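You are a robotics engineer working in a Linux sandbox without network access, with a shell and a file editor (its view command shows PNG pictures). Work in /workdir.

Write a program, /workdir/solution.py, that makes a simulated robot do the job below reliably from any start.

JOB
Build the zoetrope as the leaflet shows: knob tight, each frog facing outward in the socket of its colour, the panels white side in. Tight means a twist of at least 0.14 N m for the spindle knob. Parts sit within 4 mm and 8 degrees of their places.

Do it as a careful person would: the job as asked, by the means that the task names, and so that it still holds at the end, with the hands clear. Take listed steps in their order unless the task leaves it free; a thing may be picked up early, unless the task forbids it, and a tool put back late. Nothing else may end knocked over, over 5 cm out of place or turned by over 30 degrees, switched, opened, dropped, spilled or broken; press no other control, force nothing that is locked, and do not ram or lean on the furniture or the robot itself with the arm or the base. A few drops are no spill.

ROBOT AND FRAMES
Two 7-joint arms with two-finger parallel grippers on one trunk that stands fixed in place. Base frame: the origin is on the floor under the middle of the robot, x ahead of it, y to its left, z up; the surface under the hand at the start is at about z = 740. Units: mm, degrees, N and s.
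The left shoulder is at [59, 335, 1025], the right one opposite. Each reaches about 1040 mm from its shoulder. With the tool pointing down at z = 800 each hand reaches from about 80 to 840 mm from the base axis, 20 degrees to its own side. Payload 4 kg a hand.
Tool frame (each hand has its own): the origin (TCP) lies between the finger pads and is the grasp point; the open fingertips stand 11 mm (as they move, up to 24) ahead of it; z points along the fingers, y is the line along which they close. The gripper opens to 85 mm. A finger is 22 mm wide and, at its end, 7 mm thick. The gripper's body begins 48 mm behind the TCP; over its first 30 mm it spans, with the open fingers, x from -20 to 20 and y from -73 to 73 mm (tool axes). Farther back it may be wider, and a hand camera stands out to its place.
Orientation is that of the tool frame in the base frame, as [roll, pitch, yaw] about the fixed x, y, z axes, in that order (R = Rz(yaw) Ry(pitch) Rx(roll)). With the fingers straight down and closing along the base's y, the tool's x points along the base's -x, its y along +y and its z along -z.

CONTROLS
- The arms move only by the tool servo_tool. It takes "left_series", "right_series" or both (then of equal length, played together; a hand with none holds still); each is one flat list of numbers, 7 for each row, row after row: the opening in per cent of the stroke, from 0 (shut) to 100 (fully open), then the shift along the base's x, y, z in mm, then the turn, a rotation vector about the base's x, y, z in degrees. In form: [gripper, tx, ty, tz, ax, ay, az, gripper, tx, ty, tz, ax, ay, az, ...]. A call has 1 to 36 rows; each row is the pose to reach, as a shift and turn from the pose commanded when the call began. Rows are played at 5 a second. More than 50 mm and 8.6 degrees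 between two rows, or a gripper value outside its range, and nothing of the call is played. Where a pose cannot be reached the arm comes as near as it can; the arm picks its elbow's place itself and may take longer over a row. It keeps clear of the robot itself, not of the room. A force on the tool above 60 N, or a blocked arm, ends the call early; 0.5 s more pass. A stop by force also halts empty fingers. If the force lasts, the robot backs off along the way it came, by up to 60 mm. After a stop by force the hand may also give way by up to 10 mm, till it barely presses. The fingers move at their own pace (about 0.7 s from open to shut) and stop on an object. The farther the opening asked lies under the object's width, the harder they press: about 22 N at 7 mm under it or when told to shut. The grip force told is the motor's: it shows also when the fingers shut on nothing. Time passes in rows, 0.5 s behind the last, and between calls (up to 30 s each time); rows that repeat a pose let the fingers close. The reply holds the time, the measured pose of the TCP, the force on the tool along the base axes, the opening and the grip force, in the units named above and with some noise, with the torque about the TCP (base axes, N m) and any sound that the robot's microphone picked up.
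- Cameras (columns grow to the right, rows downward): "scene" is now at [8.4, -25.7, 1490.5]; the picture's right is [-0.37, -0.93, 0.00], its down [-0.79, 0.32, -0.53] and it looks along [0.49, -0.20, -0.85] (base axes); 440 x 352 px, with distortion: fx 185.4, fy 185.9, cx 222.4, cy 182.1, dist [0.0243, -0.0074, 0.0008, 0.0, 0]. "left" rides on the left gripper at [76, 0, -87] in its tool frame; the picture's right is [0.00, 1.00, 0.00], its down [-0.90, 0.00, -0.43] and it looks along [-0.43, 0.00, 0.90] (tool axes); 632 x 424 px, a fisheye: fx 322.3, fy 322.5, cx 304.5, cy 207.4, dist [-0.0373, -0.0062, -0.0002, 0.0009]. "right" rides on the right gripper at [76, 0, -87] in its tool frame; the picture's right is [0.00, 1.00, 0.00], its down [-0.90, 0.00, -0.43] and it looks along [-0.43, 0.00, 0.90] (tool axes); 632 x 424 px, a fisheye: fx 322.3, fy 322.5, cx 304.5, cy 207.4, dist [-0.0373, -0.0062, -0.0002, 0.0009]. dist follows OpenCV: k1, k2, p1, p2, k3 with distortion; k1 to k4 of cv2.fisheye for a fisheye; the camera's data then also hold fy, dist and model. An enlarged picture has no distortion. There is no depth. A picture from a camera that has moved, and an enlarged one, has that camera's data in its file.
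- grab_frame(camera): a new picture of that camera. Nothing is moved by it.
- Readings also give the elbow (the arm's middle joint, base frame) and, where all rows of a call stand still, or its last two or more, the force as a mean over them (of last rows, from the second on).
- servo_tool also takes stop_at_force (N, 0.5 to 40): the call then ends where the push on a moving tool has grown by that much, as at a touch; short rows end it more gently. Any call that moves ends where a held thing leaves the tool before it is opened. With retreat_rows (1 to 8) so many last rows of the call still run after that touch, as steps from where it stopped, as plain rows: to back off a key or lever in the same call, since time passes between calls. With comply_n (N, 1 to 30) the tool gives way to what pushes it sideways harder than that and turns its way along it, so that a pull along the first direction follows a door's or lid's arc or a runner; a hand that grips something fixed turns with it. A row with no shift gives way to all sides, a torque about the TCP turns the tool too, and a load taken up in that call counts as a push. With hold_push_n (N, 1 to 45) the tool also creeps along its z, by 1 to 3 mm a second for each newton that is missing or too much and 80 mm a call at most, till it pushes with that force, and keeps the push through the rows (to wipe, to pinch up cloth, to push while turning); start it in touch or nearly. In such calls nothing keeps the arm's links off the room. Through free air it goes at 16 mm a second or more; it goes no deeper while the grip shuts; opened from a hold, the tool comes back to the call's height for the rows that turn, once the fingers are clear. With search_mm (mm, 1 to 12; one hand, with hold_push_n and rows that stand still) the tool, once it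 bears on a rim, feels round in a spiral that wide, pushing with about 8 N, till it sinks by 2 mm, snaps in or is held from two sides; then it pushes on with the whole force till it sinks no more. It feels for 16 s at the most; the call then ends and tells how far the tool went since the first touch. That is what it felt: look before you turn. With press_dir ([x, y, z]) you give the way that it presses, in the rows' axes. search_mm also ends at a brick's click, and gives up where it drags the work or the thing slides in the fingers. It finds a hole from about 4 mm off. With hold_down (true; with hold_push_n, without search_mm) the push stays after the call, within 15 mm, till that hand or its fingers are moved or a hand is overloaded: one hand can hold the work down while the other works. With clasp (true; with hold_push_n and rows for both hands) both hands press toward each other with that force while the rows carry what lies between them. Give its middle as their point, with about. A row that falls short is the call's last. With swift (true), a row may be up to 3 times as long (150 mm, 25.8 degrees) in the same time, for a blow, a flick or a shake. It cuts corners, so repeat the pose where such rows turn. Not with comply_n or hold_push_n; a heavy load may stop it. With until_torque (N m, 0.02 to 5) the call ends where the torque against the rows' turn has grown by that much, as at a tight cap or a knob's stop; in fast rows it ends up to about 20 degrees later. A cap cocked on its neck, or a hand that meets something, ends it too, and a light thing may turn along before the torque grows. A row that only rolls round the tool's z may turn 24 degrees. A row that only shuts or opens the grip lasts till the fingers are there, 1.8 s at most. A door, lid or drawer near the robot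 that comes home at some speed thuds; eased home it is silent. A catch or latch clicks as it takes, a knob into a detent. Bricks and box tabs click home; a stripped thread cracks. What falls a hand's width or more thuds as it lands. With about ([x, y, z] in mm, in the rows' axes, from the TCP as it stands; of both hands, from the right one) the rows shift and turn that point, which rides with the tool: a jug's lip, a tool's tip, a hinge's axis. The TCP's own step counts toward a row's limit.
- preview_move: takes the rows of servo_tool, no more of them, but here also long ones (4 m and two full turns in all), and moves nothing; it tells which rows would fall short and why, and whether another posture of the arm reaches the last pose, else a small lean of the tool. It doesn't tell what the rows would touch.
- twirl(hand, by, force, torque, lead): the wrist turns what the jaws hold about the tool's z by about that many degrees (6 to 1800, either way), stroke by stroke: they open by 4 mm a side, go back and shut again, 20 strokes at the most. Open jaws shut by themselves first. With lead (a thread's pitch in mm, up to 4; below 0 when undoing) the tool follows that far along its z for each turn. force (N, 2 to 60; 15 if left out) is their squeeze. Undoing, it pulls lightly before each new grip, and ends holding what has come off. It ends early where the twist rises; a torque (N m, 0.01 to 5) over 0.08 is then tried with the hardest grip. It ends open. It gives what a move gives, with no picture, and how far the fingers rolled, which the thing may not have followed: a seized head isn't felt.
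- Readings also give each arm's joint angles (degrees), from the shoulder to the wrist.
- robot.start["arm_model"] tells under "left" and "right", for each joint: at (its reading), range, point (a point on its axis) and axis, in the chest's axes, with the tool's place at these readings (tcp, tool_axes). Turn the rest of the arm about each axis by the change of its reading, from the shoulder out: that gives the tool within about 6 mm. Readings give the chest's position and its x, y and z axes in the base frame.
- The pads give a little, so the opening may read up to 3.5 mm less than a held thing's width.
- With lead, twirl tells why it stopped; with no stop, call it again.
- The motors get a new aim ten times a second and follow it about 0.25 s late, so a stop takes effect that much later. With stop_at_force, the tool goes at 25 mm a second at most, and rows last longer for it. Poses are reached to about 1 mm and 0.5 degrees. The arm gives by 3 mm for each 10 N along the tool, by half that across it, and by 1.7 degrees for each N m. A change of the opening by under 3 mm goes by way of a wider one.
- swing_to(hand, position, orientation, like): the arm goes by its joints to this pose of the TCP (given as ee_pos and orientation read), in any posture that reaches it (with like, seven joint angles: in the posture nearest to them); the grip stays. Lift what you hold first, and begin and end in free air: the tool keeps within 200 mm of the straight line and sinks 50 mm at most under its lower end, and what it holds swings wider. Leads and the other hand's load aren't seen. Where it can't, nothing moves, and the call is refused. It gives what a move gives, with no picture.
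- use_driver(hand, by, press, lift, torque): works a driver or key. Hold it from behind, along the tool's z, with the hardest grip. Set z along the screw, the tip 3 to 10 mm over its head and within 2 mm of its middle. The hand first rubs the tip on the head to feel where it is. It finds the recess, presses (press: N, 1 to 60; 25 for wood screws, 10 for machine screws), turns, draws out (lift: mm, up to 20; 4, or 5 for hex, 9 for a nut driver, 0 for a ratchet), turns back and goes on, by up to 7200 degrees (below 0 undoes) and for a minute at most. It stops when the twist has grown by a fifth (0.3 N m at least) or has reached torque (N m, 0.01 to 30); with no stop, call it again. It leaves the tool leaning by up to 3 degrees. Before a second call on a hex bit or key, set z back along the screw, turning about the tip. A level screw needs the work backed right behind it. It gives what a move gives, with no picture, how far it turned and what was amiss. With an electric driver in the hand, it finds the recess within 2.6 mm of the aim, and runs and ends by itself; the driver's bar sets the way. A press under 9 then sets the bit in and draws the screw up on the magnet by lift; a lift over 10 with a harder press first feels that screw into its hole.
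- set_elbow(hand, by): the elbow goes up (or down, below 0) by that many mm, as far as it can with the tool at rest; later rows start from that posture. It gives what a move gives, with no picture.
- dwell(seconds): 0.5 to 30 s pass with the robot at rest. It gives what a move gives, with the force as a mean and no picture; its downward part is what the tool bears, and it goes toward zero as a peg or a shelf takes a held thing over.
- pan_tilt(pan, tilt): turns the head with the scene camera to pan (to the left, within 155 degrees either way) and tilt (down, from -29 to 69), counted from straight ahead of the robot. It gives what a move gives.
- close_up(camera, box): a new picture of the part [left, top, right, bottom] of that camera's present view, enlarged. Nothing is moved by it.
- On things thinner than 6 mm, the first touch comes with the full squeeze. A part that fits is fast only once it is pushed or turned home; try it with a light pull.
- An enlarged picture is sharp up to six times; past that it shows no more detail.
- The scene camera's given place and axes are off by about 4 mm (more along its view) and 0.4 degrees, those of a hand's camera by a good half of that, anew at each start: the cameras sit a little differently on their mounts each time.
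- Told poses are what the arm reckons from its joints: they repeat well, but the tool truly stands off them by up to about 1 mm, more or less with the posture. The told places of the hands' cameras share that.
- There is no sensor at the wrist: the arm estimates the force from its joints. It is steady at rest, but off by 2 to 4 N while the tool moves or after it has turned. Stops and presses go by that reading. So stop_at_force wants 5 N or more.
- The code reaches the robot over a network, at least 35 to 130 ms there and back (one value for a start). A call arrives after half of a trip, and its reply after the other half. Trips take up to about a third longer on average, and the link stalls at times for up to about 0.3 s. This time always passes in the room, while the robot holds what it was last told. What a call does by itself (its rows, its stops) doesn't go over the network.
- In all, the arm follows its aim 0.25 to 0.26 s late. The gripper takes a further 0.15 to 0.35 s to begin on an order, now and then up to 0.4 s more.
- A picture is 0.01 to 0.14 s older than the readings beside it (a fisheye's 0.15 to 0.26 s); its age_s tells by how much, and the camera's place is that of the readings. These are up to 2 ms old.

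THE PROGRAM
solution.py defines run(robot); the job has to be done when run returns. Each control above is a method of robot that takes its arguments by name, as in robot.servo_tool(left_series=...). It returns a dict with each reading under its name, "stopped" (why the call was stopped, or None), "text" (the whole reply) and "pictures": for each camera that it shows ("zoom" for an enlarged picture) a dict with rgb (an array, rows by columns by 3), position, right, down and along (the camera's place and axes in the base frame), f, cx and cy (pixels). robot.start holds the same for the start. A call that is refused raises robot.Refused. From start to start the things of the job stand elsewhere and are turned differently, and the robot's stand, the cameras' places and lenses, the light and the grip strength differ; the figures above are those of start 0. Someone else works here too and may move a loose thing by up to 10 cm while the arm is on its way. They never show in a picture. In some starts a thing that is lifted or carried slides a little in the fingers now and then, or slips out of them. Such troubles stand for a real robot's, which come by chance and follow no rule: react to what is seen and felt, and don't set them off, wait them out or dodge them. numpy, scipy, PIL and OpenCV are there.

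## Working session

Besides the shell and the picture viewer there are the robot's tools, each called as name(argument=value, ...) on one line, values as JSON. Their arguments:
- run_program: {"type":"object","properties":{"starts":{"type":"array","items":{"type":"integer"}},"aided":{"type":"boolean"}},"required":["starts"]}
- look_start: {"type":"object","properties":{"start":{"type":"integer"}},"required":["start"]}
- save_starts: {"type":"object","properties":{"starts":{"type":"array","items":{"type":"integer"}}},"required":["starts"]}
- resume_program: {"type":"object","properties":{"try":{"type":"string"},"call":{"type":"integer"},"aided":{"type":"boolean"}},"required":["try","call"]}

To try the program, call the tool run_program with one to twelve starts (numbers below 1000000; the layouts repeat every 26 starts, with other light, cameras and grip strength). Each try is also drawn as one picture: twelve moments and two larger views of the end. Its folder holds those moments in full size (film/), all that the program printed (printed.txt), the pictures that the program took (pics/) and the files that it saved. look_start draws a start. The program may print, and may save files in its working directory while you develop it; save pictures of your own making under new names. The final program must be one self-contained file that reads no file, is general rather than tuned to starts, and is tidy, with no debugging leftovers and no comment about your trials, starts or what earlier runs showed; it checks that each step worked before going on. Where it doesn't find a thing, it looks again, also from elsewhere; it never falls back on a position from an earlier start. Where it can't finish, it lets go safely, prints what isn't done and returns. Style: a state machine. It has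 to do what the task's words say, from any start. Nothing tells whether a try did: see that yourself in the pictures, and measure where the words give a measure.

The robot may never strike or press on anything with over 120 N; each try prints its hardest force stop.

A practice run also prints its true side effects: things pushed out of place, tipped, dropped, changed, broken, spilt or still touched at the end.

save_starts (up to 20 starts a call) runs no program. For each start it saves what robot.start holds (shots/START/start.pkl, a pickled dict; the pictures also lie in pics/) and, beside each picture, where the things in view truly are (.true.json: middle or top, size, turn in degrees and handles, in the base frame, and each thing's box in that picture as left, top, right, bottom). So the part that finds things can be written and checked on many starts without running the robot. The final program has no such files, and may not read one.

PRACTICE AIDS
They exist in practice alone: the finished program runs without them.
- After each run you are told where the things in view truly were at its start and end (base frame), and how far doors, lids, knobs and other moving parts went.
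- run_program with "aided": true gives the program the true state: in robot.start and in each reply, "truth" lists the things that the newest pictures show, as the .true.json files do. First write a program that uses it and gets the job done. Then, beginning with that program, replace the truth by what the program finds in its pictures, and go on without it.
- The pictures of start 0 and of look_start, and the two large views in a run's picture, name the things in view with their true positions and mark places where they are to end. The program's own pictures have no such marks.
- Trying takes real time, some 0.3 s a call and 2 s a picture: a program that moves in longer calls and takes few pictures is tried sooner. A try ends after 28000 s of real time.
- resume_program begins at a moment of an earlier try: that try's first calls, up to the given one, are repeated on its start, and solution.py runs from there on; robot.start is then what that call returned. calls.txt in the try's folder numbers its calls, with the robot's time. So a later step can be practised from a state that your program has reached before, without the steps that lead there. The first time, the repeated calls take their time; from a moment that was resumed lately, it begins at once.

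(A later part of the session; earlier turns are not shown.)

```bash
cd /workdir && cat src/40_vision.py src/45_scene.py
```

```text
# --------------------------------------------------------------------------
# Finding things in pictures
# --------------------------------------------------------------------------

def best_fit(fits):
    return max(fits, key=lambda fit: fit.merit, default=Fit(None, 0.0))


def distinct(poses, count, distance, angle):
    """The first so many poses that differ from each other by this distance or this angle."""
    chosen = []
    for pose in poses:
        if all(np.greater(pose.gap(other), (distance, angle)).any() for other in chosen):
            chosen.append(pose)
        if len(chosen) == count:
            break
    return chosen


def mount_error(view, tool, width):
    """The hand camera's offset from its told place, from how it sees the open fingers."""
    view.pose = view.told
    edges = np.concatenate([finger_edges(side, width) for side in (-1, 1)])
    tip, inner = tip_ahead(width), width / 2
    outline = np.array([(11, 6.5, -6), (11, 6.5, -10), (9.7, 4.5, -1.65), (9.7, 2, -1.65), (4, 0, 0), (-2, 0, 0),
                        (-11, 0, -8), (-11, 0, -14), (-11, 0, -20)]) + (0, inner, tip)
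    core = np.array([4.0, inner, tip - 18])
    shifts = block(*[np.arange(-7.5, 7.6, 0.75)] * 3)
    brightness = np.log(view.smooth.sum(2) + 30)
    contrast = 0
    for side in (-1, 1):
        at = view.project(tool(outline * (1, side, 1) + shifts[:, None]))
        inward = 2.5 * unit(view.project(tool(core * (1, side, 1) + shifts[:, None])) - at)
        step = view.sample(at - inward, brightness) - view.sample(at + inward, brightness)
        contrast = contrast + np.minimum(abs(step), 0.4).sum(1)
    starts = distinct((tool @ Pose(p=shift) for shift in shifts[np.argsort(-contrast)]), 12, 2.0, 1.0)
    prior = (0.01, 0.01, 0.01, 0.6, 0.6, 0.6)
    seen, share = best_fit(fit_pose([view], lambda *_: edges, start, (1.2, 0.8, 0.6), prior) for start in starts)
    return Fit(view.told.inv() @ tool @ seen.inv() @ view.told, share)


def find_fixture(view, thing, xs, ys, yaws):
    """Where on the table, within these ranges, a thing that stands flat is."""
    pose = hunt(view, thing.lines, np.arange(*xs, 5.0), np.arange(*ys, 5.0), yaws, TABLE)
    return fit_pose([view], thing.edges, pose, (5, 3, 1.5), LEVEL if len(yaws) > 1 else ROUND)


def wood_like(view, sample, others):
    """The mask of pixels whose tint is nearer to that at the sample points than to those at the others."""
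    tint = cv2.GaussianBlur(tints(view), (0, 0), 2.0)
    known = [np.median(view.sample(view.project(points), tint), 0) for points in [sample, *others]] + [(0, 0)]
    return np.argmin([np.linalg.norm(tint - value, axis=2) for value in known], 0) == 0


def find_platter(view, height, near=None):
    """The rough pose of a platter that stands level at this height, from the ring of coloured sockets."""
    masks = [coloured(view, colour) for colour in COLOURS]
    tops = np.array([socket(rectangle(8.3, 8.3, 11, 2, 2)[:, 0]) for socket in Platter.SOCKETS])
    seeds = [] if near is None else [(np.r_[near[:2], height], np.zeros(3))]
    for mask, top in zip(masks, tops):
        seeds += [(blob.place, top.mean(0)) for blob in blobs(view, mask, height + top[0, 2], 60)[:8]]
    if not seeds:
        return Fit(None, 0.0)
    places, anchors = np.array(seeds).transpose(1, 0, 2)
    blur = 1.5 * view.scale(places[0])
    masks = [cv2.GaussianBlur(mask.astype(np.float32), (0, 0), min(blur, 8.0)) for mask in masks]
    best = Fit(None, 0.0)
    for yaw in np.arange(0, 360, 1.5):
        spin = Pose.upright((0, 0, 0), yaw)
        centres = places - spin(anchors)
        merit = np.mean([view.sample(at, mask) * view.shows(at) for mask, at in zip(
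            masks, view.project(centres[None, :, None] + spin(tops)[:, None]))], (0, 2))
        if merit.max() > best.merit:
            best = Fit(spin.shifted(centres[merit.argmax()]), merit.max())
    return best


class Sighting:
    """A frog in one view: what speaks, pixel by pixel, for its skin and for its eyes."""

    RADIUS, COARSE = 72.0, 0.6

    def __init__(self, view, frog, point):
        self.frog = frog
        self.scale = float(np.clip(view.scale(point), 1.5, 4.0))
        self.view = view = view.around(point, self.RADIUS, self.scale)
        own = cv2.morphologyEx(coloured(view, *frog.tints), cv2.MORPH_OPEN, disc(1.2 * self.scale))
        count, labels, stats, centres = cv2.connectedComponentsWithStats(cv2.dilate(own, disc(4 * self.scale)))
        off = np.linalg.norm(centres - view.centre, axis=1) / self.scale
        weight = stats[:, cv2.CC_STAT_AREA] * np.exp(-(off / 35) ** 2) * (np.arange(count) > 0)
        self.mask = own * (labels == weight.argmax())
        self.area = self.mask.sum() / self.scale ** 2
        self.centre = centroid(self.mask)

        pallor = view.smooth.min(2)
        pale = pallor > 1.25 * cv2.morphologyEx(pallor, cv2.MORPH_OPEN, disc(13 * self.scale)) + 12
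        pale &= coloured(view, "plain") > 0
        filled = cv2.morphologyEx(self.mask, cv2.MORPH_CLOSE, disc(3 * self.scale))
        unknown = (pale | (filled > 0) | (coloured(view, *COLOURS) > 0) | (view.smooth.max(2) < 30))
        self.evidence = np.dstack([np.zeros(pale.shape), np.where(self.mask, 1.0, np.where(unknown, -0.2, -1.0)),
                                   np.where(pale, 1.5, np.where(self.mask, -1.0, -0.4))]).astype(np.float32)

    def sketch_merits(self, turns, places):
        """How well the frog's balls cover the evidence at each of many poses."""
        body, shrink = self.frog.body, self.COARSE / self.scale
        evidence = cv2.resize(self.evidence, None, fx=shrink, fy=shrink, interpolation=cv2.INTER_AREA)
        centres = body[:, :3] @ turns.transpose(0, 2, 1) + places[:, None]
        pixels = np.round(((self.view.project(centres) + 0.5) * shrink - 0.5) * 16).astype(int).tolist()
        radii = np.round((body[:, 3] * self.COARSE - 0.3) * 16).astype(int).tolist()
        orders = np.argsort(-(centres @ self.view.pose.R[:, 2] - 0.5 * body[:, 3]), 1).tolist()
        merits = []
        for at, order in zip(pixels, orders):
            sketch = np.zeros(evidence.shape[:2] + (1,), np.uint8)
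            for k in order:
                cv2.circle(sketch, at[k], radii[k], 1 + (k >= len(body) - 2), -1, cv2.LINE_8, 4)
            merits.append(np.take_along_axis(evidence, sketch, 2).sum())
        return np.array(merits) / self.COARSE ** 2 / (self.area + 100)

    def merit(self, pose):
        """How well the frog at this pose covers the evidence; about 1 at best."""
        frog, view = self.frog, self.view
        image = np.zeros(self.mask.shape + (1,), np.uint8)
        for cloud in frog.skin:
            Outline(cloud, pose, view).fill(image)
        eyes = np.concatenate(frog.eyes)
        for pixel in view.project(pose(eyes[~frog.behind_trunk(eyes, pose.inv()(view.pose.p))])):
            cv2.circle(image, np.round(pixel).astype(int).tolist(), round(0.6 * self.scale), 2, -1)
        return np.take_along_axis(self.evidence, image, 2).sum() / (self.mask.sum() + (image == 2).sum() + 1.0)


def refine_frog(sightings, pose, reaches, prior, frame=None):
    """Fits a frog to the outline of its colour, then to the edges in the pictures."""
    frog = sightings[0].frog
    masks = [seen.view.showing(seen.mask) for seen in sightings]
    pose, _ = fit_pose(masks, frog.skin_edges, pose, reaches, prior, frame)
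    pose, _ = fit_pose([seen.view for seen in sightings], frog.edges, pose, (1.5, 0.8), prior, frame)
    return Fit(pose, np.mean([seen.merit(pose) for seen in sightings]))


STANDING_TURNS = np.array([turn(UP * yaw) for yaw in range(0, 360, 10)])
FALLEN_TURNS = np.array([turn(unit(np.cross(UP, axis)) * angle_between(UP, axis)) @ turn(UP * roll)
                         for axis in globe(130) if axis[2] < 0.85 for roll in range(0, 360, 30)])


def find_frog(views, frog, point, ground=None):
    """The pose of a frog seen near a point. With one view only, it is taken to rest on the ground."""
    sightings = [seen for seen in (Sighting(view, frog, point) for view in views) if seen.area > 60]
    if len(sightings) < (1 if ground else 2):
        return Fit(None, 0.0)
    weights = frog.body[:-2, 3] ** 2
    middle = weights @ frog.body[:-2, :3] / weights.sum()

    def best_of(turns, count, prior):
        if len(sightings) > 1:
            centres = meeting_point([seen.view for seen in sightings], [seen.centre for seen in sightings])
        else:
            heights = ((middle - frog.body[:, :3]) @ turns[:, 2].T + frog.body[:, 3:]).max(0)
            centres = sightings[0].view.on_level(sightings[0].centre, ground + heights)
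        places = centres - turns @ middle
        merits = sum(seen.sketch_merits(turns, places) for seen in sightings)
        starts = distinct((Pose(turns[k], places[k]) for k in np.argsort(-merits)), count, np.inf, 38)
        return best_fit(refine_frog(sightings, pose, (6, 4, 2.5), prior) for pose in starts)

    standing = best_of(STANDING_TURNS, 3, STANDING if len(sightings) > 1 else LEVEL)
    if standing.merit > 0.8:
        return standing
    prior = FREE if len(sightings) > 1 else STIFF
    fallen = best_of(FALLEN_TURNS, 6, prior)
    for angle in (22, 12):
        starts = [fallen.pose.swung(axis * angle, middle) for axis in (EX, -EX, EY, -EY, UP, -UP)]
        fallen = best_fit([fallen] + [refine_frog(sightings, pose, (4, 3, 2), prior) for pose in starts])
    return fallen if fallen.merit > standing.merit + 0.05 else standing


KNOB_TINTS = ("brass", "yellow", "orange")
KNOB_TURNS = [np.eye(3), turn(EX * 180)] + [turn(UP * yaw) @ turn(EX * 90) for yaw in range(0, 360, 30)]


def find_knob(views, knob, point, ground=None):
    """The pose of the knob seen near a point. With one view only, it is taken to rest on the ground."""
    views = [view.around(point, 45, float(np.clip(view.scale(point), 2.0, 4.0))) for view in views]
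    rim = arc(15, 0, 40)
    centres = []
    for view in views:
        facing = Pose(view.pose.R, view.pose.p + norm(point - view.pose.p) * view.pose.R[:, 2])
        x, y, z = facing.p
        found = hunt(view, placed(Pose(facing.R), rim), x + np.arange(-25, 25), y + np.arange(-25, 25), [0], z)
        centres.append(view.project(found.p))
    middle = meeting_point(views, centres) if ground is None else views[0].on_level(centres[0], ground + knob.middle[2])

    def fitted(axes, prior):
        pose, share = fit_pose(views, knob.edges, Pose(axes, middle - axes @ knob.middle), (3, 2, 1), prior)
        inside = pose(knob.middle + 10 * globe(60))
        brass = np.mean([view.sample(view.project(inside), coloured(view, *KNOB_TINTS)) for view in views])
        return Fit(pose, share * min(1.0, 3 * brass))

    standing = fitted(KNOB_TURNS[0], (0, 0, 0.1, 30, 30, 30) if ground is None else ROUND)
    if standing.merit > 0.85:
        return standing
    fallen = best_fit(fitted(axes, (FREE if ground is None else STIFF)[:5] + (30,)) for axes in KNOB_TURNS)
    return fallen if fallen.merit > standing.merit + 0.1 else standing


def face_brightness(views, pose, side):
    """How bright one side of a panel is, in the view that shows it best; None if none shows it."""
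    view = max(views, key=lambda view: side * unit(pose.inv()(view.pose.p) - Panel.middle)[0])
    pixels = view.project(pose(block([2 * side], range(-30, 31, 6), range(40, 91, 10))))
    pixels = pixels[view.shows(pixels)]
    if side * unit(pose.inv()(view.pose.p) - Panel.middle)[0] < 0.08 or not len(pixels):
        return None
    return float(np.median(view.sample(pixels).min(1)) / np.percentile(view.smooth.min(2), 80))


def white_side_first(views, pose):
    """The pose of a panel, turned so that its x looks out of the side that is white."""
    front, back = (face_brightness(views, pose, side) for side in (1, -1))
    if (0.6 if front is None else front) >= (0.6 if back is None else back):
        return pose
    return pose @ Pose.upright((0, 0, 0), 180)


def refit(views, part, pose, axes, prior):
    """Measures a part that is near a pose; prior tells how firmly it is held along and about these axes."""
    frame = Pose(axes, pose(part.handle))
    if isinstance(part, Frog):
        sightings = [Sighting(view, part, pose(part.middle)) for view in views]
        if min(seen.area for seen in sightings) < 60:
            return Fit(pose, 0.0)
        return refine_frog(sightings, pose, (5, 3, 2), prior, frame)
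    shifts = [np.zeros(3)] + [2.5 * sign * axes[:, k] for k in range(3) for sign in (1, -1) if prior[k] < 1]
    return best_fit(fit_pose(views, part.edges, pose.shifted(shift), (3, 1.5, 0.8), prior, frame) for shift in shifts)
# --------------------------------------------------------------------------
# What is known of the table
# --------------------------------------------------------------------------

class Scene:
    """All things on the table, with the poses at which they were last seen."""

    def __init__(self):
        self.foot, self.rack, self.leaflet, self.board = Foot(), Rack(), Leaflet(), Board()
        self.platter, self.knob = Platter(), Knob()
        self.frogs = [Frog(station) for station in range(8)]
        self.panels = [Panel(number) for number in range(8)]
        self.stages = [[self.platter], [self.knob], self.frogs, self.panels]
        self.parts = sum(self.stages, [])
        self.things = [self.foot, self.rack, self.leaflet, self.board] + self.parts

    def solids(self, *left_out):
        return np.concatenate([solid((100, 1500), (-1500, 1500), (TABLE - 100, TABLE))] + [
            moved(thing.pose, thing.solids) for thing in self.things if thing.pose and thing not in left_out])

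    def ground(self, point):
        """The height of the table, the board or the platter under a point."""
        heights = [TABLE]
        for thing, top in ((self.rack, BOARD), (self.board, BOARD), (self.platter, Platter.FLOOR)):
            if thing.pose and distances(thing.solids[:1], thing.pose.inv()([point]) * (1, 1, 0) + UP)[0, 0] < 0:
                heights.append(thing.pose.p[2] + top)
        return max(heights)

    def on_table(self, point):
        x, y, _ = self.rack.pose.inv()(point)
        return -240 < x < 450 and -1150 < y < 230

    def small_loose_parts(self):
        return [part for part in self.frogs + [self.knob] if not part.fitted]

    # Seats.

    def stations(self, part):
        """The places on the platter at which a part may go."""
        if isinstance(part, Panel):
            return sorted(set(range(8)) - {panel.station for panel in self.panels if panel.fitted})
        return [part.station]

    def seat(self, part, station):
        """The pose of a part when it is home. The round parts keep their turn."""
        if part is self.platter:
            return Pose.upright(self.foot.pose(UP * Foot.COLLAR), part.pose.yaw)
        if part is self.knob:
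            return Pose.upright(self.platter.pose(UP * (Platter.HUB + 1)), part.pose.yaw)
        return self.platter.pose @ (Platter.SLOTS if isinstance(part, Panel) else Platter.SOCKETS)[station]

    def is_home(self, part, station):
        seat = self.seat(part, station)
        return norm(part.place - seat(part.middle)) < 3.3 and part.pose.gap(seat)[1] < 7

    def on_spindle(self, part):
        return norm((part.pose.p - self.foot.pose.p)[:2]) < 4 and part.pose.tilt < 10

    def place_platter(self, pose):
        """Takes note of the platter's pose on the spindle, and so of the foot's and of all that is built in."""
        self.platter.pose = pose
        self.foot.pose = Pose(p=pose.p - UP * Foot.COLLAR)
        for part in self.parts[1:]:
            if part.fitted:
                part.pose = self.seat(part, part.station)

    # Seeing.

    def spot_fixtures(self, top, front):
        """Finds the leaflet, the foot and the rack in the head camera's views."""
        for view, thing, xs, ys, yaws in ((front, self.leaflet, (480, 900), (-450, 200), np.arange(-20, 21, 2.5)),
                                          (top, self.foot, (230, 750), (-450, 200), [0]),
                                          (top, self.rack, (300, 700), (40, 480), np.arange(-10, 11, 2))):
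            pose, merit = find_fixture(view, thing, xs, ys, yaws)
            if merit < 0.25:
                raise Setback(f"the {thing.name} was not found")
            thing.pose = pose
        self.fill_rack()

    def fill_rack(self):
        for panel, slot in zip(self.panels, Rack.SLOTS):
            panel.pose = self.rack.pose @ slot

    def spot_board(self, view):
        """The platter's board is of the same wood as the rack's."""
        wood = wood_like(view, self.rack.pose(block(range(-140, 141, 10), (-140, -205), [BOARD])),
                         [self.foot.pose(arc(130, 0, 60)[:, 0])])
        view = copy.copy(view)
        view.blind = 1 - cv2.dilate(cv2.morphologyEx(wood.astype(np.uint8), cv2.MORPH_OPEN, disc(15)), disc(15))
        x, y, _ = self.platter.pose.p
        self.board.pose, _ = find_fixture(view, self.board, (x - 160, x + 160), (y - 150, y + 150), range(-10, 11, 2))

    def patches(self, view, part):
        """Places in a view that have the colour of a frog or the knob and are nothing else that is known."""
        known = [(self.leaflet, Leaflet.FACE(block(np.linspace(-155, 155, 5), np.linspace(-215, 215, 9), [0]))),
                 (self.foot, np.concatenate([arc(26, z, 16)[:, 0] for z in (20, Foot.COLLAR)]))]
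        if self.platter.fitted:
            known.pop()
        known += [(self.platter, socket(block((-12, 12), (-12, 12), (0, 12))))
                  for socket, colour in zip(Platter.SOCKETS, COLOURS) if colour in part.tints]
        for other in (self.knob, self.frogs[COLOURS.index("yellow")]):
            if other is not part and other.merit > other.sure and "brass" in part.tints:
                known += [(other, cloud) for cloud in other.clouds]
        blind = view.without([thing.pose(cloud) for thing, cloud in known if thing.pose]).blind
        return [blob.place for blob in blobs(view, coloured(view, *part.tints) * (1 - blind), TABLE + 28, 60, 4.0)
                if blob.area < 2500 and self.on_table(blob.place)]

    def spot(self, view, part):
        """Looks for a part anywhere in a view."""
        if part is self.platter:
            rough = best_fit(find_platter(view, TABLE + height) for height in (0, BOARD, Foot.COLLAR))
            return rough if rough.merit > 0.35 else Fit(None, 0.0)
        if isinstance(part, Panel):
            return Fit(None, 0.0)
        finder = find_knob if part is self.knob else find_frog
        return best_fit(finder([view], part, place, self.ground(place)) for place in self.patches(view, part)[:4])

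    def refresh(self, view, *left_out):
        """Takes note of the loose frogs and the knob that a view shows clearly."""
        for part in self.small_loose_parts():
            if part not in left_out:
                pose, merit = self.spot(view, part)
                if merit > part.sure and view.shows(view.project(pose(part.body[:, :3]))).all():
                    part.pose, part.merit = pose, merit

    def measure(self, views, part):
        """The pose of a part from two views of the place where it was spotted."""
        if isinstance(part, Frog):
            return find_frog(views, part, part.pose(part.middle * 0.8))
        if part is self.knob:
            return find_knob(views, part, part.place)
        if part is self.platter:
            rough = self.spot(views[0], part)
            return fit_pose(views, part.edges, rough.pose, (5, 3, 1.5, 0.8)) if rough.pose else rough
        return refit(views, part, white_side_first(views, part.pose), part.pose.R, (0, 0, 0.3, 0.5, 0.2, 0))

    def measure_platter(self, views, screens):
        """Finds how the platter now stands on the spindle; screens are convex bodies in front of it."""
        platter = self.platter
        screens = screens + [part.pose(cloud) for part in self.parts[1:] if part.fitted for cloud in part.clouds]
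        views = [view.without(screens) for view in views]

        def from_start(pose):
            return fit_pose(views, platter.edges, Pose.upright(pose.p, pose.yaw), (3, 1.5, 0.8), (0, 0, 1, 30, 30, 0))

        fit = from_start(platter.pose)
        rough = find_platter(views[0], platter.pose.p[2], platter.pose.p)
        if rough.merit > 0.2 and (fit.merit < 0.6 or rough.pose.gap(fit.pose)[1] > 20):
            other = from_start(rough.pose)
            fit = other if other.merit > fit.merit - 0.1 else fit
        if fit.merit < platter.sure:
            raise Setback("the platter was not seen on the spindle")
        self.place_platter(fit.pose)
```

```bash
cd /workdir && cat src/50_plan.py
```

```text
# --------------------------------------------------------------------------
# Planning: which arm, which grasp, which way
# --------------------------------------------------------------------------

CRUISE = 850.0      # The hand and its load cross the table above this height.
STANDOFF = 50.0     # A grasp is looked at once more from so far back.
PLAY = 9.0          # The fingers open by so much to let go.

Plan = namedtuple("Plan", "cost arm grasp station spin direct", defaults=(None, 0.0, True))


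def raised(tool, body, height):
    """A tool pose lifted until a body of balls in its frame is above this height."""
    return tool.shifted(UP * max(0.0, height - (tool(body[:, :3])[:, 2] - body[:, 3]).min()))


def laden(opening, part, held):
    """The balls of a gripper and of the part that it holds at this pose in the tool frame."""
    return np.r_[gripper_body(round(opening)), np.c_[held(part.body[:, :3]), part.body[:, 3]]]


def tightness(gap, room):
    """The cost of a pose that leaves this gap to other things and this room to the arm's limits."""
    return np.inf if gap < 1.0 or room < 0 else max(0.0, 8 - gap) + max(0.0, 10 - room) / 3


def cheapest(plans, count):
    return sorted((plan for plan in plans if plan[0] < np.inf), key=lambda plan: plan[0])[:count]


class Planner:
    def __init__(self, rig, scene):
        self.rig, self.scene = rig, scene

    def route(self, arm, goal, part=None, held=None):
        """Rows that take an arm up, across and down to a pose, clear of everything; None if there is no way."""
        other, start = self.rig.other(arm), arm.pose
        solids = np.r_[self.scene.solids(part), moved(other.pose, gripper_solids(other.width))]
        body = laden(arm.width, part, held) if part else gripper_body(round(max(arm.width, arm.opening)))
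        for height, detour in itertools.product(CRUISE + np.array([0, 25, 50, 85, 130, 180]), (0, -130, 130)):
            first, last = raised(start, body, height), raised(goal, body, height)
            across = arm.leg(first, last, PACE / (1 + abs(detour) / 130), arm.joints[6])
            bulge = np.sin(np.pi * eased(len(across))) * detour * min(1.0, len(across) / 18)
            across = [pose.shifted(EX * by) for pose, by in zip(across, bulge)]
            checked = [first, last] + across[::2]
            if arm.room(*checked, winding=False) > -1 and all(clearance(solids, body, at, 15) > 14 for at in checked):
                up, down = arm.leg(start, first, PACE / 2), arm.leg(last, goal, PACE / 2)
                return up * (start.gap(first)[0] > 0) + across + down * (last.gap(goal)[0] > 0)
        return None

    def viewpoints(self, arm, thing, point, distance, baseline=None):
        """Pairs of tool poses, best first, that show a point from two sides."""
        solids, screens, found = self.scene.solids(), self.scene.solids(thing), []
        for yaw, (pitch, aside), farther in itertools.product(
                arm.pose.yaw + np.arange(0, 360, 30), ((0, 0), (0, 14), (-15, 0), (-30, 10)), (0, 50)):
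            axes = fingers_down(yaw, pitch)
            middle = Pose(axes, point - axes @ (LENS + (distance + farther) * turn(-EY * aside) @ UP))
            pair = [middle.shifted(side * (axes[:, 1] if baseline is None else baseline)) for side in (-42, 42)]
            room = arm.room(*pair)
            if room > 0:
                gap = min(clearance(solids, gripper_body(STROKE), pose) for pose in pair)
                sight = np.concatenate([np.linspace(point, pose(LENS), 14)[2:] for pose in pair])
                hidden = max(0.0, 22 - distances(screens, sight).min())
                cost = arm.pose.gap(middle)[1] / 40 + (aside - 2 * pitch + farther / 2) / 10 + hidden / 2
                found.append((tightness(gap - 16, room) + cost, sorted(pair, key=lambda pose: arm.pose.gap(pose)[0])))
        return [pair for _, pair in cheapest(found, 12)]

    def picks(self, part, grasps, arms, count=12, more_solids=None):
        """The best ways to take a part where it is."""
        solids = self.scene.solids(part) if more_solids is None else np.r_[self.scene.solids(part), more_solids]
        found = []
        steep = [(grasp.cost + (180 - tool.tilt) / 15, grasp, tool) for grasp in grasps
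                 for tool in [part.pose @ grasp.tool] if tool.R[2, 2] < -0.75]
        for cost, grasp, tool in cheapest(steep, 600):
            if len(found) >= count and cost > cheapest(found, count)[-1].cost - 4:
                break
            gap = clearance(solids, gripper_body(grasp.opening), tool, 8)
            if gap > 1:
                gap = min([gap, clearance(solids, gripper_body(grasp.width), tool, 8)] + [
                    clearance(solids, gripper_body(grasp.opening), backed(tool, by), 8) for by in (20, STANDOFF)])
                cost += 10 * (clearance(solids, part.body, part.pose.shifted(UP * 20), 1) < 0)
                lifted = raised(tool, laden(grasp.width, part, grasp.tool.inv()), CRUISE + 25)
                found += [Plan(cost + 2 * arm.parked + tightness(gap, arm.room(tool, backed(tool, STANDOFF), lifted)),
                               arm, grasp) for arm in arms]
                found = cheapest(found, count)
        return found

    def seatings(self, part, picks, spin=0.0):
        """The ways on from these picks into a seat, if the platter is first spun by this angle."""
        scene, found = self.scene, []
        axis = Pose(p=scene.foot.pose.p)
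        spun = axis @ Pose(turn(UP * spin)) @ axis.inv()
        built = [thing for thing in scene.parts if thing.fitted]
        solids = np.concatenate([scene.solids(part, *built)] + [moved(spun @ it.pose, it.solids) for it in built])
        for pick, station in itertools.product(picks, scene.stations(part)):
            tool = spun @ self.seat_for(pick.arm, part, station, pick.grasp.tool) @ pick.grasp.tool
            height = CRUISE + (50 if isinstance(part, Panel) else 25)
            room = pick.arm.room(tool, raised(tool, laden(pick.grasp.width, part, pick.grasp.tool.inv()), height))
            if room > 0:
                gap = clearance(solids, gripper_body(pick.grasp.width + PLAY), tool, 8)
                found.append(pick._replace(cost=pick.cost + tightness(gap, room), station=station, spin=spin))
        return cheapest(found, 99)

    def seat_for(self, arm, part, station, tool):
        """A part's seat; for a round part, turned so that the arm's last joint is far from its limits."""
        seat = self.scene.seat(part, station)
        if station is None:
            wrist = arm.posture(seat @ tool)[0][6]
            seat = seat @ Pose(turn(UP * arm.sign * (wrist - np.clip(wrist, -90, 90))))
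        return seat

    def with_spin(self, part, picks):
        """The ways into a seat, after the least spin that brings many seats into reach, if one is needed."""
        def rank(plans):
            spin = plans[0].spin
            return plans[0].cost - 2 * len({plan.station for plan in plans}) + abs(spin) / 60 + (spin > 0)

        plans = self.seatings(part, picks)
        if not picks or self.scene.stations(part) == [None] or (plans and plans[0].cost < picks[0].cost + 14):
            return plans
        options = [self.seatings(part, picks, spin) for spin in np.arange(-180, 180, 22.5) if spin]
        spun = min(filter(None, options), key=rank, default=[])
        return cheapest(plans + [plan._replace(cost=plan.cost + 8) for plan in spun], 99)

    def plans(self, part):
        """The ways, best first, to take a part and build it in, with one hand or by way of both."""
        arms = self.rig.arms.values()
        direct = self.with_spin(part, self.picks(part, part.grasps(), arms, 24))
        return direct or [pick._replace(cost=pick.cost + 30, direct=False)
                          for pick in self.picks(part, part.spare_grasps(), arms)]

    def hub_turns(self, arm, spin):
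        """Tool poses at which an arm can take the platter's hub and spin it, best first."""
        platter, found = self.scene.platter, []
        solids = self.scene.solids(platter, self.scene.knob)
        for yaw in np.arange(0, 360, 11.25):
            tool = platter.pose @ Pose(turn(UP * yaw)) @ Platter.HUB_GRASP.tool
            wrist = arm.posture(tool)[0][6]
            room = min(arm.room(tool, tool.shifted(UP * 100)), (168 - abs(wrist - arm.sign * spin)) / 2)
            gap = clearance(solids, gripper_body(Platter.HUB_GRASP.opening), tool, 8)
            found.append((tightness(gap, room) + abs(wrist - arm.joints[6]) / 90, tool))
        return [tool for _, tool in cheapest(found, 6)]

    @staticmethod
    def takeovers(giver, part, held):
        """The grasps, each with its cost, that keep clear of the hand that holds a part."""
        fingers = moved(held.inv(), gripper_solids(giver.width + PLAY))
        return cheapest([(grasp.cost + tightness(clearance(fingers, gripper_body(grasp.opening), grasp.tool) + 1, 10),
                          grasp) for grasp in part.grasps()], 12)

    def meetings(self, giver, part, held):
        """Poses of a part, best first, at which the other hand can take it over, each with that hand's grasp."""
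        taker, solids = self.rig.other(giver), self.scene.solids(part)
        grasps, found = self.takeovers(giver, part, held), []
        for rise, slant, roll, x, y in itertools.product((45, 20, 0, 65), (0, 25, -25), range(0, 360, 20),
                                                         (400, 470), (0, 90, -90)):
            axes = turn(UP * taker.sign * (90 + slant)) @ turn(EY * (90 - rise)) @ turn(UP * roll)
            pose = Pose(axes, (x, y, 980))
            give = pose @ held.inv()
            if give.R[2, 2] < 0.1 and give.R[1, 2] * taker.sign > 0.3:
                room = giver.room(give, backed(give, 2 * STANDOFF))
                for cost, grasp in grasps * (room > 3):
                    take = pose @ grasp.tool
                    both = min(room, taker.room(take, backed(take, 2 * STANDOFF)))
                    over_drum = norm((pose.p - self.scene.foot.pose.p)[:2]) < 220
                    found.append((cost + tightness(8, both / 2 - 2) + 3 * over_drum + abs(slant) / 25
                                  + giver.pose.gap(give)[1] / 90, pose, grasp))
        return [(pose, grasp) for _, pose, grasp in cheapest(found, 30)
                if all(clearance(solids, gripper_body(STROKE), pose @ tool) > 25 for tool in (held.inv(), grasp.tool))]

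    def in_the_way(self, part):
        """Whether a loose part would be under the platter, or too near it to be taken, once that is on."""
        drum = moved(self.scene.foot.pose, post(Platter.RADIUS + 4, 0, Foot.COLLAR + 22))
        gap = clearance(drum, part.body, part.pose, 60)
        if gap > 50 or gap < 3:
            return gap < 3
        grasps = part.grasps() if part.pose.tilt < 20 else part.spare_grasps()
        return not self.picks(part, grasps, self.rig.arms.values(), 1, drum)

    def free_spots(self, arm, part, held):
        """Poses, nearest first, at which a held part can be put down as it is turned now, out of the way."""
        scene, found = self.scene, []
        solids = scene.solids(part)
        for spot in scene.rack.pose(block(range(-120, 160, 20), range(-900, -60, 20), [0])):
            pose = part.pose.shifted((spot - part.place) * (1, 1, 0))
            under = {scene.ground(at) for at in spot + arc(0.6 * part.size, 0, 8)[:, 0]}
            if len(under) == 1 and norm(spot - scene.foot.pose.p) > Platter.RADIUS + 30 + part.size \
                    and spot[1] > scene.board.pose.p[1] - 60:
                pose = pose.shifted(UP * (under.pop() - part.lowest(pose)))
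                tool = pose @ held.inv()
                gap = clearance(solids, laden(arm.width + 20, part, held), tool.shifted(UP * 30))
                low = clearance(solids[solids[:, 14] < 14], part.body, pose)
                found.append((tightness(min(gap - 21, low - 12), arm.room(tool, tool.shifted(UP * 130)))
                              + norm(spot - part.place) / 60, pose))
        return [pose for _, pose in cheapest(found, 6)]
```

```bash
cd /workdir && cat src/60_machine.py
```

```text
# --------------------------------------------------------------------------
# The state machine
# --------------------------------------------------------------------------

TIGHT = 0.14        # N m that the knob must take.
PATIENCE = 7        # Setbacks after which a part is given up.

IN_HAND = (0.2, 1.5, 1.0, 1.0, 0.2, 1.0)
AT_REST = (0.1, 0.1, 3.0, 2.0, 2.0, 0.3)


class State(Enum):
    PREPARE = auto()
    SURVEY = auto()
    CHOOSE = auto()
    SEARCH = auto()
    LOCATE = auto()
    PLAN = auto()
    SPIN = auto()
    PICK = auto()
    SET_ASIDE = auto()
    HAND_OVER = auto()
    CARRY = auto()
    INSERT = auto()
    TIGHTEN = auto()
    RELEASE = auto()
    INSPECT = auto()
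    RECOVER = auto()
    FINISH = auto()
    DONE = auto()


class Builder:
    """Each state is the method of its name; it returns the next state, or raises a Setback."""

    def __init__(self, robot):
        self.rig, self.scene = Rig(robot), Scene()
        self.planner = Planner(self.rig, self.scene)
        self.arms = list(self.rig.arms.values())
        self.arm = self.rig.arms["right"]
        self.part = None            # The part that is worked on,
        self.aside = False          # whether it is only to be moved out of the way,
        self.plans = []             # the ways to do so, the chosen one first,
        self.held = None            # and its pose in the tool frame while self.arm holds it.
        self.surveyed, self.inspected = False, True
        self.setbacks = 0

    def run(self):
        state = State.PREPARE
        while state is not State.DONE:
            state = self.step(state)
        missing = [part.name for part in self.scene.parts if not part.fitted]
        print(f"Not done: {', '.join(missing)}." if missing else "The zoetrope is built.")

    def step(self, state):
        try:
            return getattr(self, state.name.lower())()
        except (Setback, self.rig.robot.Refused, np.linalg.LinAlgError) as trouble:
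            print(f"{state.name.lower()}: {trouble}")
            return {State.RECOVER: State.CHOOSE, State.FINISH: State.DONE}.get(state, State.RECOVER)

    # Moves and looks that several states share.

    def go(self, arm, courses):
        """Takes an arm to the start of the first course of poses that it can follow; returns that course's number."""
        load = (self.part, self.held) if self.held and arm is self.arm else ()
        for number, course in enumerate(courses):
            rows = self.planner.route(arm, course[0], *load)
            if rows and arm.can_follow(rows, course[1:]):
                arm.follow(rows)
                return number
        raise NoWay(f"the {arm.side} arm finds no way")

    def park(self, arm):
        if not arm.parked:
            arm.follow(self.planner.route(arm, arm.park, *((self.part, self.held) if self.held and arm is self.arm else ()))
                       or arm.way_home())
        if arm.twisted:
            arm.swing(arm.park)

    def use(self, arm):
        """Makes room for an arm."""
        self.park(self.rig.other(arm))
        if arm.twisted:
            self.park(arm)

    def overview(self):
        """The table from the head camera, drawn as if seen from above at a pixel per mm."""
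        for arm in self.arms:
            self.park(arm)
        tiles = [self.rig.head.zoom((x, y, TABLE + 20), 185) for x in (320, 640) for y in (-640, -320, 0, 320)]
        x, y, z = tiles[0].pose.p
        return redrawn(tiles, -EY, -UP, z - TABLE, (620 - y, 950 - x), (1470, 820))

    def look_twice(self, arm, thing, point, distance, radii, baseline=None):
        """Two pictures of a point from a hand camera, showing so much around it."""
        self.use(arm)
        pairs = self.planner.viewpoints(arm, thing, point, distance, baseline)
        second = pairs[self.go(arm, pairs)][1]
        views = [arm.camera.zoom(point, radii[0])]
        arm.move(second)
        return views + [arm.camera.zoom(point, radii[1])]

    def nearest_arm(self, point):
        return min(self.arms, key=lambda arm: abs(norm((point - arm.shoulder)[:2]) - 430) + 80 * arm.parked)

    def look_at_platter(self, arm):
        view = arm.camera.zoom(self.scene.platter.place, 150)
        load = self.part.clouds if self.held and arm is self.arm else []
        self.scene.measure_platter([view], [(arm.pose @ self.held)(cloud) for cloud in load])

    def look_at_load(self):
        """Measures how the part sits in the hand."""
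        arm, part = self.arm, self.part
        if not self.holding():
            raise Setback(f"the {part.name} is no longer in the hand")
        part.pose = arm.pose @ self.held
        view = arm.camera.zoom(part.place, part.size)
        pose, merit = refit([view], part, part.pose, arm.pose.R, IN_HAND)
        if merit > 0.75 * part.sure:
            part.pose, self.held = pose, arm.pose.inv() @ pose

    def holding(self):
        return self.held is not None and self.arm.width > 0.5 * self.plans[0].grasp.width

    def take(self, arm, grasp):
        """From the standoff: looks at the part once more, closes in and grips. Returns its pose in the tool frame."""
        part = self.part
        view = arm.camera.zoom(part.place, part.size)
        pose, merit = refit([view], part, part.pose, arm.pose.R, AT_REST)
        if merit < 0.75 * part.sure or norm(pose(part.middle) - part.place) > 6:
            raise Setback(f"the {part.name} is not where it was")
        part.pose = pose
        tool = pose @ grasp.tool
        arm.move(backed(tool, 0.7 * STANDOFF), 8)
        if arm.feel(tool, 8, 4.0):
            if arm.pose.gap(tool)[0] > 3.5:
                raise Setback(f"the fingers met something on the way to the {part.name}")
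            arm.move(backed(arm.pose, 1.5))
        arm.grip(0)
        if abs(arm.width - grasp.width) > 1.5 + 0.12 * grasp.width + 2 * (grasp.width == 8):
            raise Setback(f"the fingers shut to {arm.width:.0f} mm, which is not the {part.name}")
        held = grasp.tool.inv()
        return held.shifted((arm.pose.inv()(part.place) - held(part.middle)) * (1, 0, 1))

    def let_go(self, arm, distance=STANDOFF):
        if arm.opening < arm.width - 1:
            arm.grip(arm.width + PLAY)
        arm.move(backed(arm.pose, distance), 10)

    def over_seat(self, height):
        """The tool pose that holds the part so high above the point where it enters its seat."""
        seat = self.planner.seat_for(self.arm, self.part, self.plans[0].station, self.held.inv())
        return seat.shifted(UP * (self.part.travel + height)) @ self.held.inv()

    # The states.

    def prepare(self):
        """Parks the arms, and finds how each hand camera sits from how it sees its own fingers."""
        for arm in self.arms:
            if arm.width < STROKE - 1:
                arm.grip(STROKE)
            fits = [mount_error(arm.camera.frame(), arm.pose, arm.width)]
            if not arm.parked:
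                arm.follow(arm.way_home())
            self.park(arm)
            fits.append(mount_error(arm.camera.frame(), arm.pose, arm.width))
            good = [np.r_[fit.pose.p, turn_vector(fit.pose.R)] for fit in fits if fit.merit > 0.8]
            if not good:
                arm.move(Pose(arm.pose.R, (420, 250 * arm.sign, 1090)))
                raise Setback(f"the {arm.side} camera does not show the fingers clearly")
            arm.camera.error = Pose().nudged(np.mean(good, 0))
        self.rig.call("pan_tilt", pan=-12, tilt=57)
        self.rig.head.frame()
        return State.SURVEY

    def survey(self):
        """Finds everything with the head camera, then measures the foot and the rack from close by."""
        scene, head = self.scene, self.rig.head
        top = self.overview()
        scene.spot_fixtures(top, head.zoom((700, -130, 900), 350))
        rough = scene.foot.pose
        self.measure_foot(self.rig.arms["right"])
        shift = (scene.foot.pose.p - rough.p) * (1, 1, 0)
        head.error = head.error.shifted(shift @ head.lens.told.R)
        for seen in (top, scene.leaflet, scene.rack):
            seen.pose = seen.pose.shifted(shift)
        scene.platter.pose, _ = scene.spot(top, scene.platter)
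        if not scene.platter.pose:
            raise Setback("the platter was not found")
        scene.spot_board(top)
        scene.refresh(top)
        views = self.look_twice(self.rig.arms["left"], scene.rack, scene.rack.pose((30, 0, 110)), 230, (260, 260))
        scene.rack.pose, _ = fit_pose(views, scene.rack.edges, scene.rack.pose, (8, 5, 3, 1.5), LEVEL)
        scene.fill_rack()
        for view in views:
            scene.refresh(view)
        self.surveyed = True
        return State.CHOOSE

    def measure_foot(self, arm):
        foot = self.scene.foot
        views = self.look_twice(arm, foot, foot.pose(UP * Foot.COLLAR), 250, (170, 100))
        x, y, _ = foot.pose.p
        rough, _ = find_fixture(views[0], foot, (x - 120, x + 120), (y - 120, y + 120), [0])
        pose, merit = fit_pose(views, foot.edges, rough, (3, 1.5, 0.8), (0, 0, 0.3, 30, 30, 30))
        if merit < 0.35:
            raise Setback("the foot was not found")
        foot.pose = pose

    def choose(self):
        """Picks the next part, in the leaflet's order."""
        scene, planner = self.scene, self.planner
        if not self.surveyed or self.setbacks > 8 * PATIENCE:
            return State.PREPARE if self.setbacks < 3 else State.FINISH
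        if self.held:
            return State.RECOVER
        waiting = []
        for stage in scene.stages:
            waiting = [part for part in stage if not part.fitted and part.setbacks < PATIENCE]
            if waiting or (len(stage) == 1 and not stage[0].fitted):
                break
        self.part = None
        if not self.inspected and waiting in ([], scene.panels):
            return State.INSPECT
        if not waiting:
            return State.FINISH
        blocking = [part for part in scene.small_loose_parts() if not scene.platter.fitted and part.pose
                    and part.setbacks < PATIENCE and planner.in_the_way(part)]
        self.aside = bool(blocking)
        seen = [part for part in blocking or waiting if part.pose]
        if not seen:
            self.part = waiting[0]
            return State.SEARCH
        best = {part: (self.ways(part) or [Plan(60, self.nearest_arm(part.place), None)])[0] for part in seen}
        self.part = min(seen, key=lambda part: best[part].cost + 10 * (part.setbacks // 2) + part.middle[2] / 5)
        self.arm = best[self.part].arm
        return State.LOCATE

    def ways(self, part):
        if not self.aside:
            return self.planner.plans(part)
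        return (self.planner.picks(part, part.grasps(), self.arms)
                or self.planner.picks(part, part.spare_grasps(), self.arms))

    def search(self):
        """Looks for a lost part with the head camera, then with the hands from all over the table."""
        scene, part = self.scene, self.part
        top = self.overview()
        scene.refresh(top, part)
        fit = scene.spot(top, part)
        stops = [scene.foot.pose(UP * 110)] + list(scene.rack.pose(block((-80, 190), (30, -250, -600), [110])))
        for point in stops:
            if fit.merit < part.sure:
                with contextlib.suppress(Setback):
                    views = self.look_twice(self.nearest_arm(point), None, point, 200, (220, 220))
                    fit = best_fit([fit] + [scene.spot(view, part) for view in views])
        if fit.merit < part.sure / 3:
            part.setbacks += 2
            raise Setback(f"the {part.name} is nowhere to be seen")
        part.pose, part.merit = fit
        return State.CHOOSE

    def locate(self):
        """Measures the part from two sides with the hand that is to take it."""
        scene, part = self.scene, self.part
        if part is scene.platter and (part.setbacks or self.arm.side == "left"):
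            self.measure_foot(self.arm)
        on_edge = isinstance(part, Panel) and abs(part.pose.R[2, 0]) < 0.5
        views = self.look_twice(self.arm, part, part.place, 200 + part.size / 2, (part.size + 100, part.size + 15),
                                part.pose.R[:, 0] if on_edge else None)
        scene.refresh(views[0], part)
        fit = scene.measure(views, part)
        if fit.merit < part.sure or norm(fit.pose(part.middle) - part.place) > 25:
            pose, part.merit = best_fit([fit, scene.spot(views[0], part)])
            part.pose = pose if part.merit > part.sure / 2 else None
            raise Setback(f"the {part.name} is not where it was")
        part.pose, part.merit = fit
        return State.PLAN

    def plan(self):
        """Decides how to take the part, unless it turns out to be home."""
        scene, part = self.scene, self.part
        if scene.knob.fitted:
            for station in scene.stations(part):
                if scene.is_home(part, station):
                    part.station, part.fitted = station, True
                    return State.CHOOSE
        self.plans = self.ways(part)
        if not self.plans:
            raise Setback(f"there is no way to take the {part.name}")
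        return State.SPIN if self.plans[0].spin else State.PICK

    def spin(self):
        """Turns the platter by its hub, so that the seat comes into reach."""
        platter, angle = self.scene.platter, self.plans[0].spin
        free = [self.rig.other(self.arm)] if self.held else [self.arm, self.rig.other(self.arm)]
        arm = next((arm for arm in free if self.planner.hub_turns(arm, angle)), free[0])
        tools, half = self.planner.hub_turns(arm, angle), Pose(turn(-UP * angle / 2))
        self.use(arm)
        arm.opening = Platter.HUB_GRASP.opening
        tool = tools[self.go(arm, [[backed(tool, 80), tool, tool @ half, tool @ half @ half] for tool in tools])]
        on_hub = platter.pose.inv() @ tool
        self.look_at_platter(arm)
        tool = platter.pose @ on_hub
        arm.move(backed(tool, 60), 10)
        if arm.feel(tool, 8, 4.0):
            raise Setback("the fingers met something on the way to the hub")
        arm.grip(Platter.HUB_GRASP.width - 4)
        arm.follow(arm.leg(tool, tool @ half) + arm.leg(tool @ half, tool @ half @ half))
        self.let_go(arm, 80)
        self.scene.place_platter(platter.pose @ Pose(turn(UP * angle)))
        self.look_at_platter(arm)
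        self.part.setbacks += 0.5
        return State.CARRY if self.held else State.PLAN

    def pick(self):
        """Takes the part from where it stands or lies."""
        part, plans = self.part, [plan for plan in self.plans if not plan.spin]
        self.arm = arm = plans[0].arm
        own = list({id(plan.grasp): plan for plan in reversed(plans) if plan.arm is arm}.values())
        own = cheapest(own, 8)
        self.use(arm)
        tools = [part.pose @ plan.grasp.tool for plan in own]
        try:
            self.plans = [own[self.go(arm, [[backed(tool, STANDOFF), tool] for tool in tools])]]
        except NoWay:
            self.plans = [plan for plan in self.plans if plan.spin or plan.arm is not arm]
            if not self.plans:
                raise
            return State.SPIN if self.plans[0].spin else State.PICK
        arm.grip(self.plans[0].grasp.opening)
        self.held = self.take(arm, self.plans[0].grasp)
        if part is self.scene.knob and self.scene.platter.fitted and self.scene.on_spindle(part):
            return State.TIGHTEN
        if arm.feel(arm.pose.shifted(UP * 20), 20, 4.0):
            self.held = None
            raise Setback(f"the {part.name} does not come free")
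        return State.SET_ASIDE if self.aside else State.CARRY if self.plans[0].direct else State.HAND_OVER

    def set_aside(self):
        """Puts the part down, turned as it was, where it is not in the way."""
        arm, part = self.arm, self.part
        part.pose = arm.pose @ self.held
        spots = self.planner.free_spots(arm, part, self.held)
        tools = [spot @ self.held.inv() for spot in spots]
        spot = spots[self.go(arm, [[tool.shifted(UP * 25), tool] for tool in tools])]
        if spot.tilt < 1:
            self.look_at_load()
        tool = spot @ self.held.inv()
        arm.move(tool.shifted(UP * 8), 8)
        arm.feel(tool.shifted(-UP * 6), 6)
        part.pose, self.held = arm.pose @ self.held, None
        part.setbacks += 0.5
        self.let_go(arm)
        return State.CHOOSE

    def hand_over(self):
        """Holds the part out to the other hand, which takes it the way that it can be built in."""
        giver, part = self.arm, self.part
        taker = self.rig.other(giver)
        self.use(giver)
        meetings = self.planner.meetings(giver, part, self.held)
        _, grasp = meetings[self.go(giver, [[pose @ self.held.inv()] for pose, _ in meetings])]
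        part.pose = giver.pose @ self.held
        back = backed(part.pose @ grasp.tool, 2 * STANDOFF)
        taker.opening, views = grasp.opening, []
        for side in (-35, 35):
            self.go(taker, [[back.nudged([0, side, 0, 0, 0, 0])]])
            views.append(taker.camera.zoom(part.place, part.size + 15))
        if not self.holding():
            raise Setback(f"the {part.name} is no longer in the hand")
        fit = refit(views, part, part.pose, part.pose.R, FREE[:5] + (30 * (part is self.scene.knob),))
        if isinstance(part, Frog):
            fit = best_fit([fit, find_frog(views, part, part.place)])
        if fit.merit < 0.75 * part.sure:
            raise Setback(f"the {part.name} was not seen in the hand")
        part.pose, self.held = fit.pose, giver.pose.inv() @ fit.pose
        grasps = [grasp for _, grasp in self.planner.takeovers(giver, part, self.held)
                  if taker.room(part.pose @ grasp.tool) > 0]
        tools = [part.pose @ grasp.tool for grasp in grasps]
        grasp = grasps[self.go(taker, [[backed(tool, STANDOFF), tool] for tool in tools])]
        taker.grip(grasp.opening)
        self.held = self.take(taker, grasp)
        self.arm, self.plans = taker, [Plan(0, taker, grasp)]
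        self.let_go(giver, 2 * STANDOFF)
        return State.CARRY

    def carry(self):
        """Brings the part over its seat, and measures both on the way down."""
        arm, part, scene = self.arm, self.part, self.scene
        self.use(arm)
        grasp = self.plans[0].grasp._replace(tool=self.held.inv())
        plans = self.planner.with_spin(part, [Plan(0, arm, grasp)])
        if not plans:
            raise Setback(f"the {arm.side} arm cannot bring the {part.name} to its seat")
        self.plans = plans
        if plans[0].spin:
            return State.SPIN
        seat = scene.seat(part, plans[0].station)
        beside = -20 * seat.R[:, 0] * isinstance(part, Panel)
        self.go(arm, [[self.over_seat(CRUISE - seat.p[2] - part.travel).shifted(beside), self.over_seat(-part.travel)]])
        for height in (14, 4):
            if scene.platter.fitted:
                self.look_at_platter(arm)
            self.look_at_load()
            arm.move(self.over_seat(height).shifted(beside * (height > 10)), 10)
        return State.INSERT

    def insert(self):
        """Lowers the part until it bears; if that is on a rim, feels round for the opening."""
        arm, part = self.arm, self.part
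        home = self.over_seat(-part.travel)
        slack = 3.0 + part.travel * (part is self.scene.knob)
        touched = arm.feel(home.shifted(-UP * 6), 7)
        if touched and arm.pose.p[2] - home.p[2] > slack and self.holding():
            arm.play([arm.pose] * 4, hold_push_n=8, search_mm=5, press_dir=[0, 0, -1])
        if not touched or not self.holding() or arm.pose.p[2] - home.p[2] > slack:
            raise Setback(f"the {part.name} ended {arm.pose.p[2] - home.p[2]:.0f} mm above its seat")
        part.pose = arm.pose @ self.held
        return State.TIGHTEN if part is self.scene.knob else State.RELEASE

    def tighten(self):
        """Screws the knob down, following it with the fingers, and measures the twist that it takes."""
        arm, knob, grasp = self.arm, self.part, self.plans[0].grasp
        self.held = None
        for _ in range(8):
            reply = self.rig.call("twirl", hand=arm.side, by=720, lead=Knob.LEAD, torque=1.5 * TIGHT)
            arm.opening = arm.width
            axis = self.scene.platter.pose.p
            guess = Pose(p=np.r_[axis[:2], knob.pose.p[2] - Knob.LEAD * reply["fingers rolled"] / 360])
            knob.pose, merit = refit([arm.camera.zoom(knob.place, knob.size)], knob, guess, np.eye(3),
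                                     (3, 3, 0, 30, 30, 30))
            if merit < 0.75 * knob.sure:
                raise Setback("the knob is no longer on the spindle")
            arm.move(Pose(fingers_down(arm.pose.yaw), np.r_[axis[:2], knob.pose(grasp.tool.p)[2]]))
            if reply["stopped"] and self.scene.is_home(knob, None) and self.twist(arm) > 1.2 * TIGHT:
                return State.RELEASE
        raise Setback("the knob does not get tight")

    def twist(self, arm):
        """Turns the knob against its stop. The torque that goes when the fingers open is what it took."""
        opening = arm.opening
        arm.grip(0)
        idle = arm.torque[2]
        for _ in range(12):
            arm.play([arm.pose @ Pose(turn(UP * 1.0))] * 3)
            if arm.torque[2] - idle > 2 * TIGHT:
                break
        loaded = arm.torque[2]
        arm.grip(opening)
        return loaded - arm.torque[2]

    def release(self):
        """Lets go, draws back and looks whether the part stayed home."""
        arm, part, scene = self.arm, self.part, self.scene
        station, self.held = self.plans[0].station, None
        self.let_go(arm, STANDOFF + 30 * (part is scene.platter))
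        if part is scene.platter:
            seat = scene.seat(part, None)
            self.look_at_platter(arm)
            part.fitted = part.pose.gap(seat)[0] < 6
        else:
            self.look_at_platter(arm)
            view = arm.camera.zoom(part.place, part.size)
            part.pose, merit = refit([view], part, scene.seat(part, station), np.eye(3), (0.1, 0.1, 1, 0.5, 0.5, 0.1))
            part.station, part.fitted = station, merit > 0.75 * part.sure and scene.is_home(part, station)
        self.inspected = False
        return State.CHOOSE if part.fitted else State.LOCATE

    def inspect(self):
        """Looks over all that is built in; a part that is not seen in its seat is taken up again."""
        scene, self.inspected = self.scene, True
        self.arm = self.nearest_arm(scene.platter.place)
        views = self.look_twice(self.arm, scene.platter, scene.platter.pose(UP * 70), 240, (125, 125))
        scene.measure_platter(views, [])
        for part in scene.frogs + scene.panels:
            if part.fitted:
                seat = white_side_first(views, part.pose) if isinstance(part, Panel) else part.pose
                part.pose, merit = refit(views, part, seat, np.eye(3), (0.1, 0.1, 0.1, 0.3, 0.3, 0.1))
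                part.fitted = merit > 0.75 * part.sure and scene.is_home(part, part.station)
        return State.CHOOSE

    def recover(self):
        """Gets the hands clear after a setback. A part that is still held is tried again, then put down."""
        arm, part = self.arm, self.part
        self.setbacks += 1
        if part:
            part.setbacks += 1
        if self.held and not self.holding():
            part.pose, part.merit, self.held = None, 0.0, None
        for free in self.arms:
            if not free.parked and not (self.held and free is arm):
                self.let_go(free)
        if not self.held:
            return State.CHOOSE
        if part.setbacks > PATIENCE + 2:
            return State.FINISH
        arm.move(raised(arm.pose, laden(arm.width, part, self.held), CRUISE), 10)
        if self.aside or part.setbacks >= PATIENCE or int(part.setbacks) % 4 == 3:
            return State.SET_ASIDE
        return State.CARRY if self.plans[0].direct else State.HAND_OVER

    def finish(self):
        """Lowers and lets go of whatever is still held, and takes both hands away."""
        if self.holding():
            while not self.arm.feel(self.arm.pose.shifted(-UP * 60), 7, 4.0) and self.arm.pose.p[2] > TABLE + 30:
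                pass
            self.held = None
            self.let_go(self.arm)
        for arm in self.arms:
            self.park(arm)
        return State.DONE


def run(robot):
    Builder(robot).run()
```

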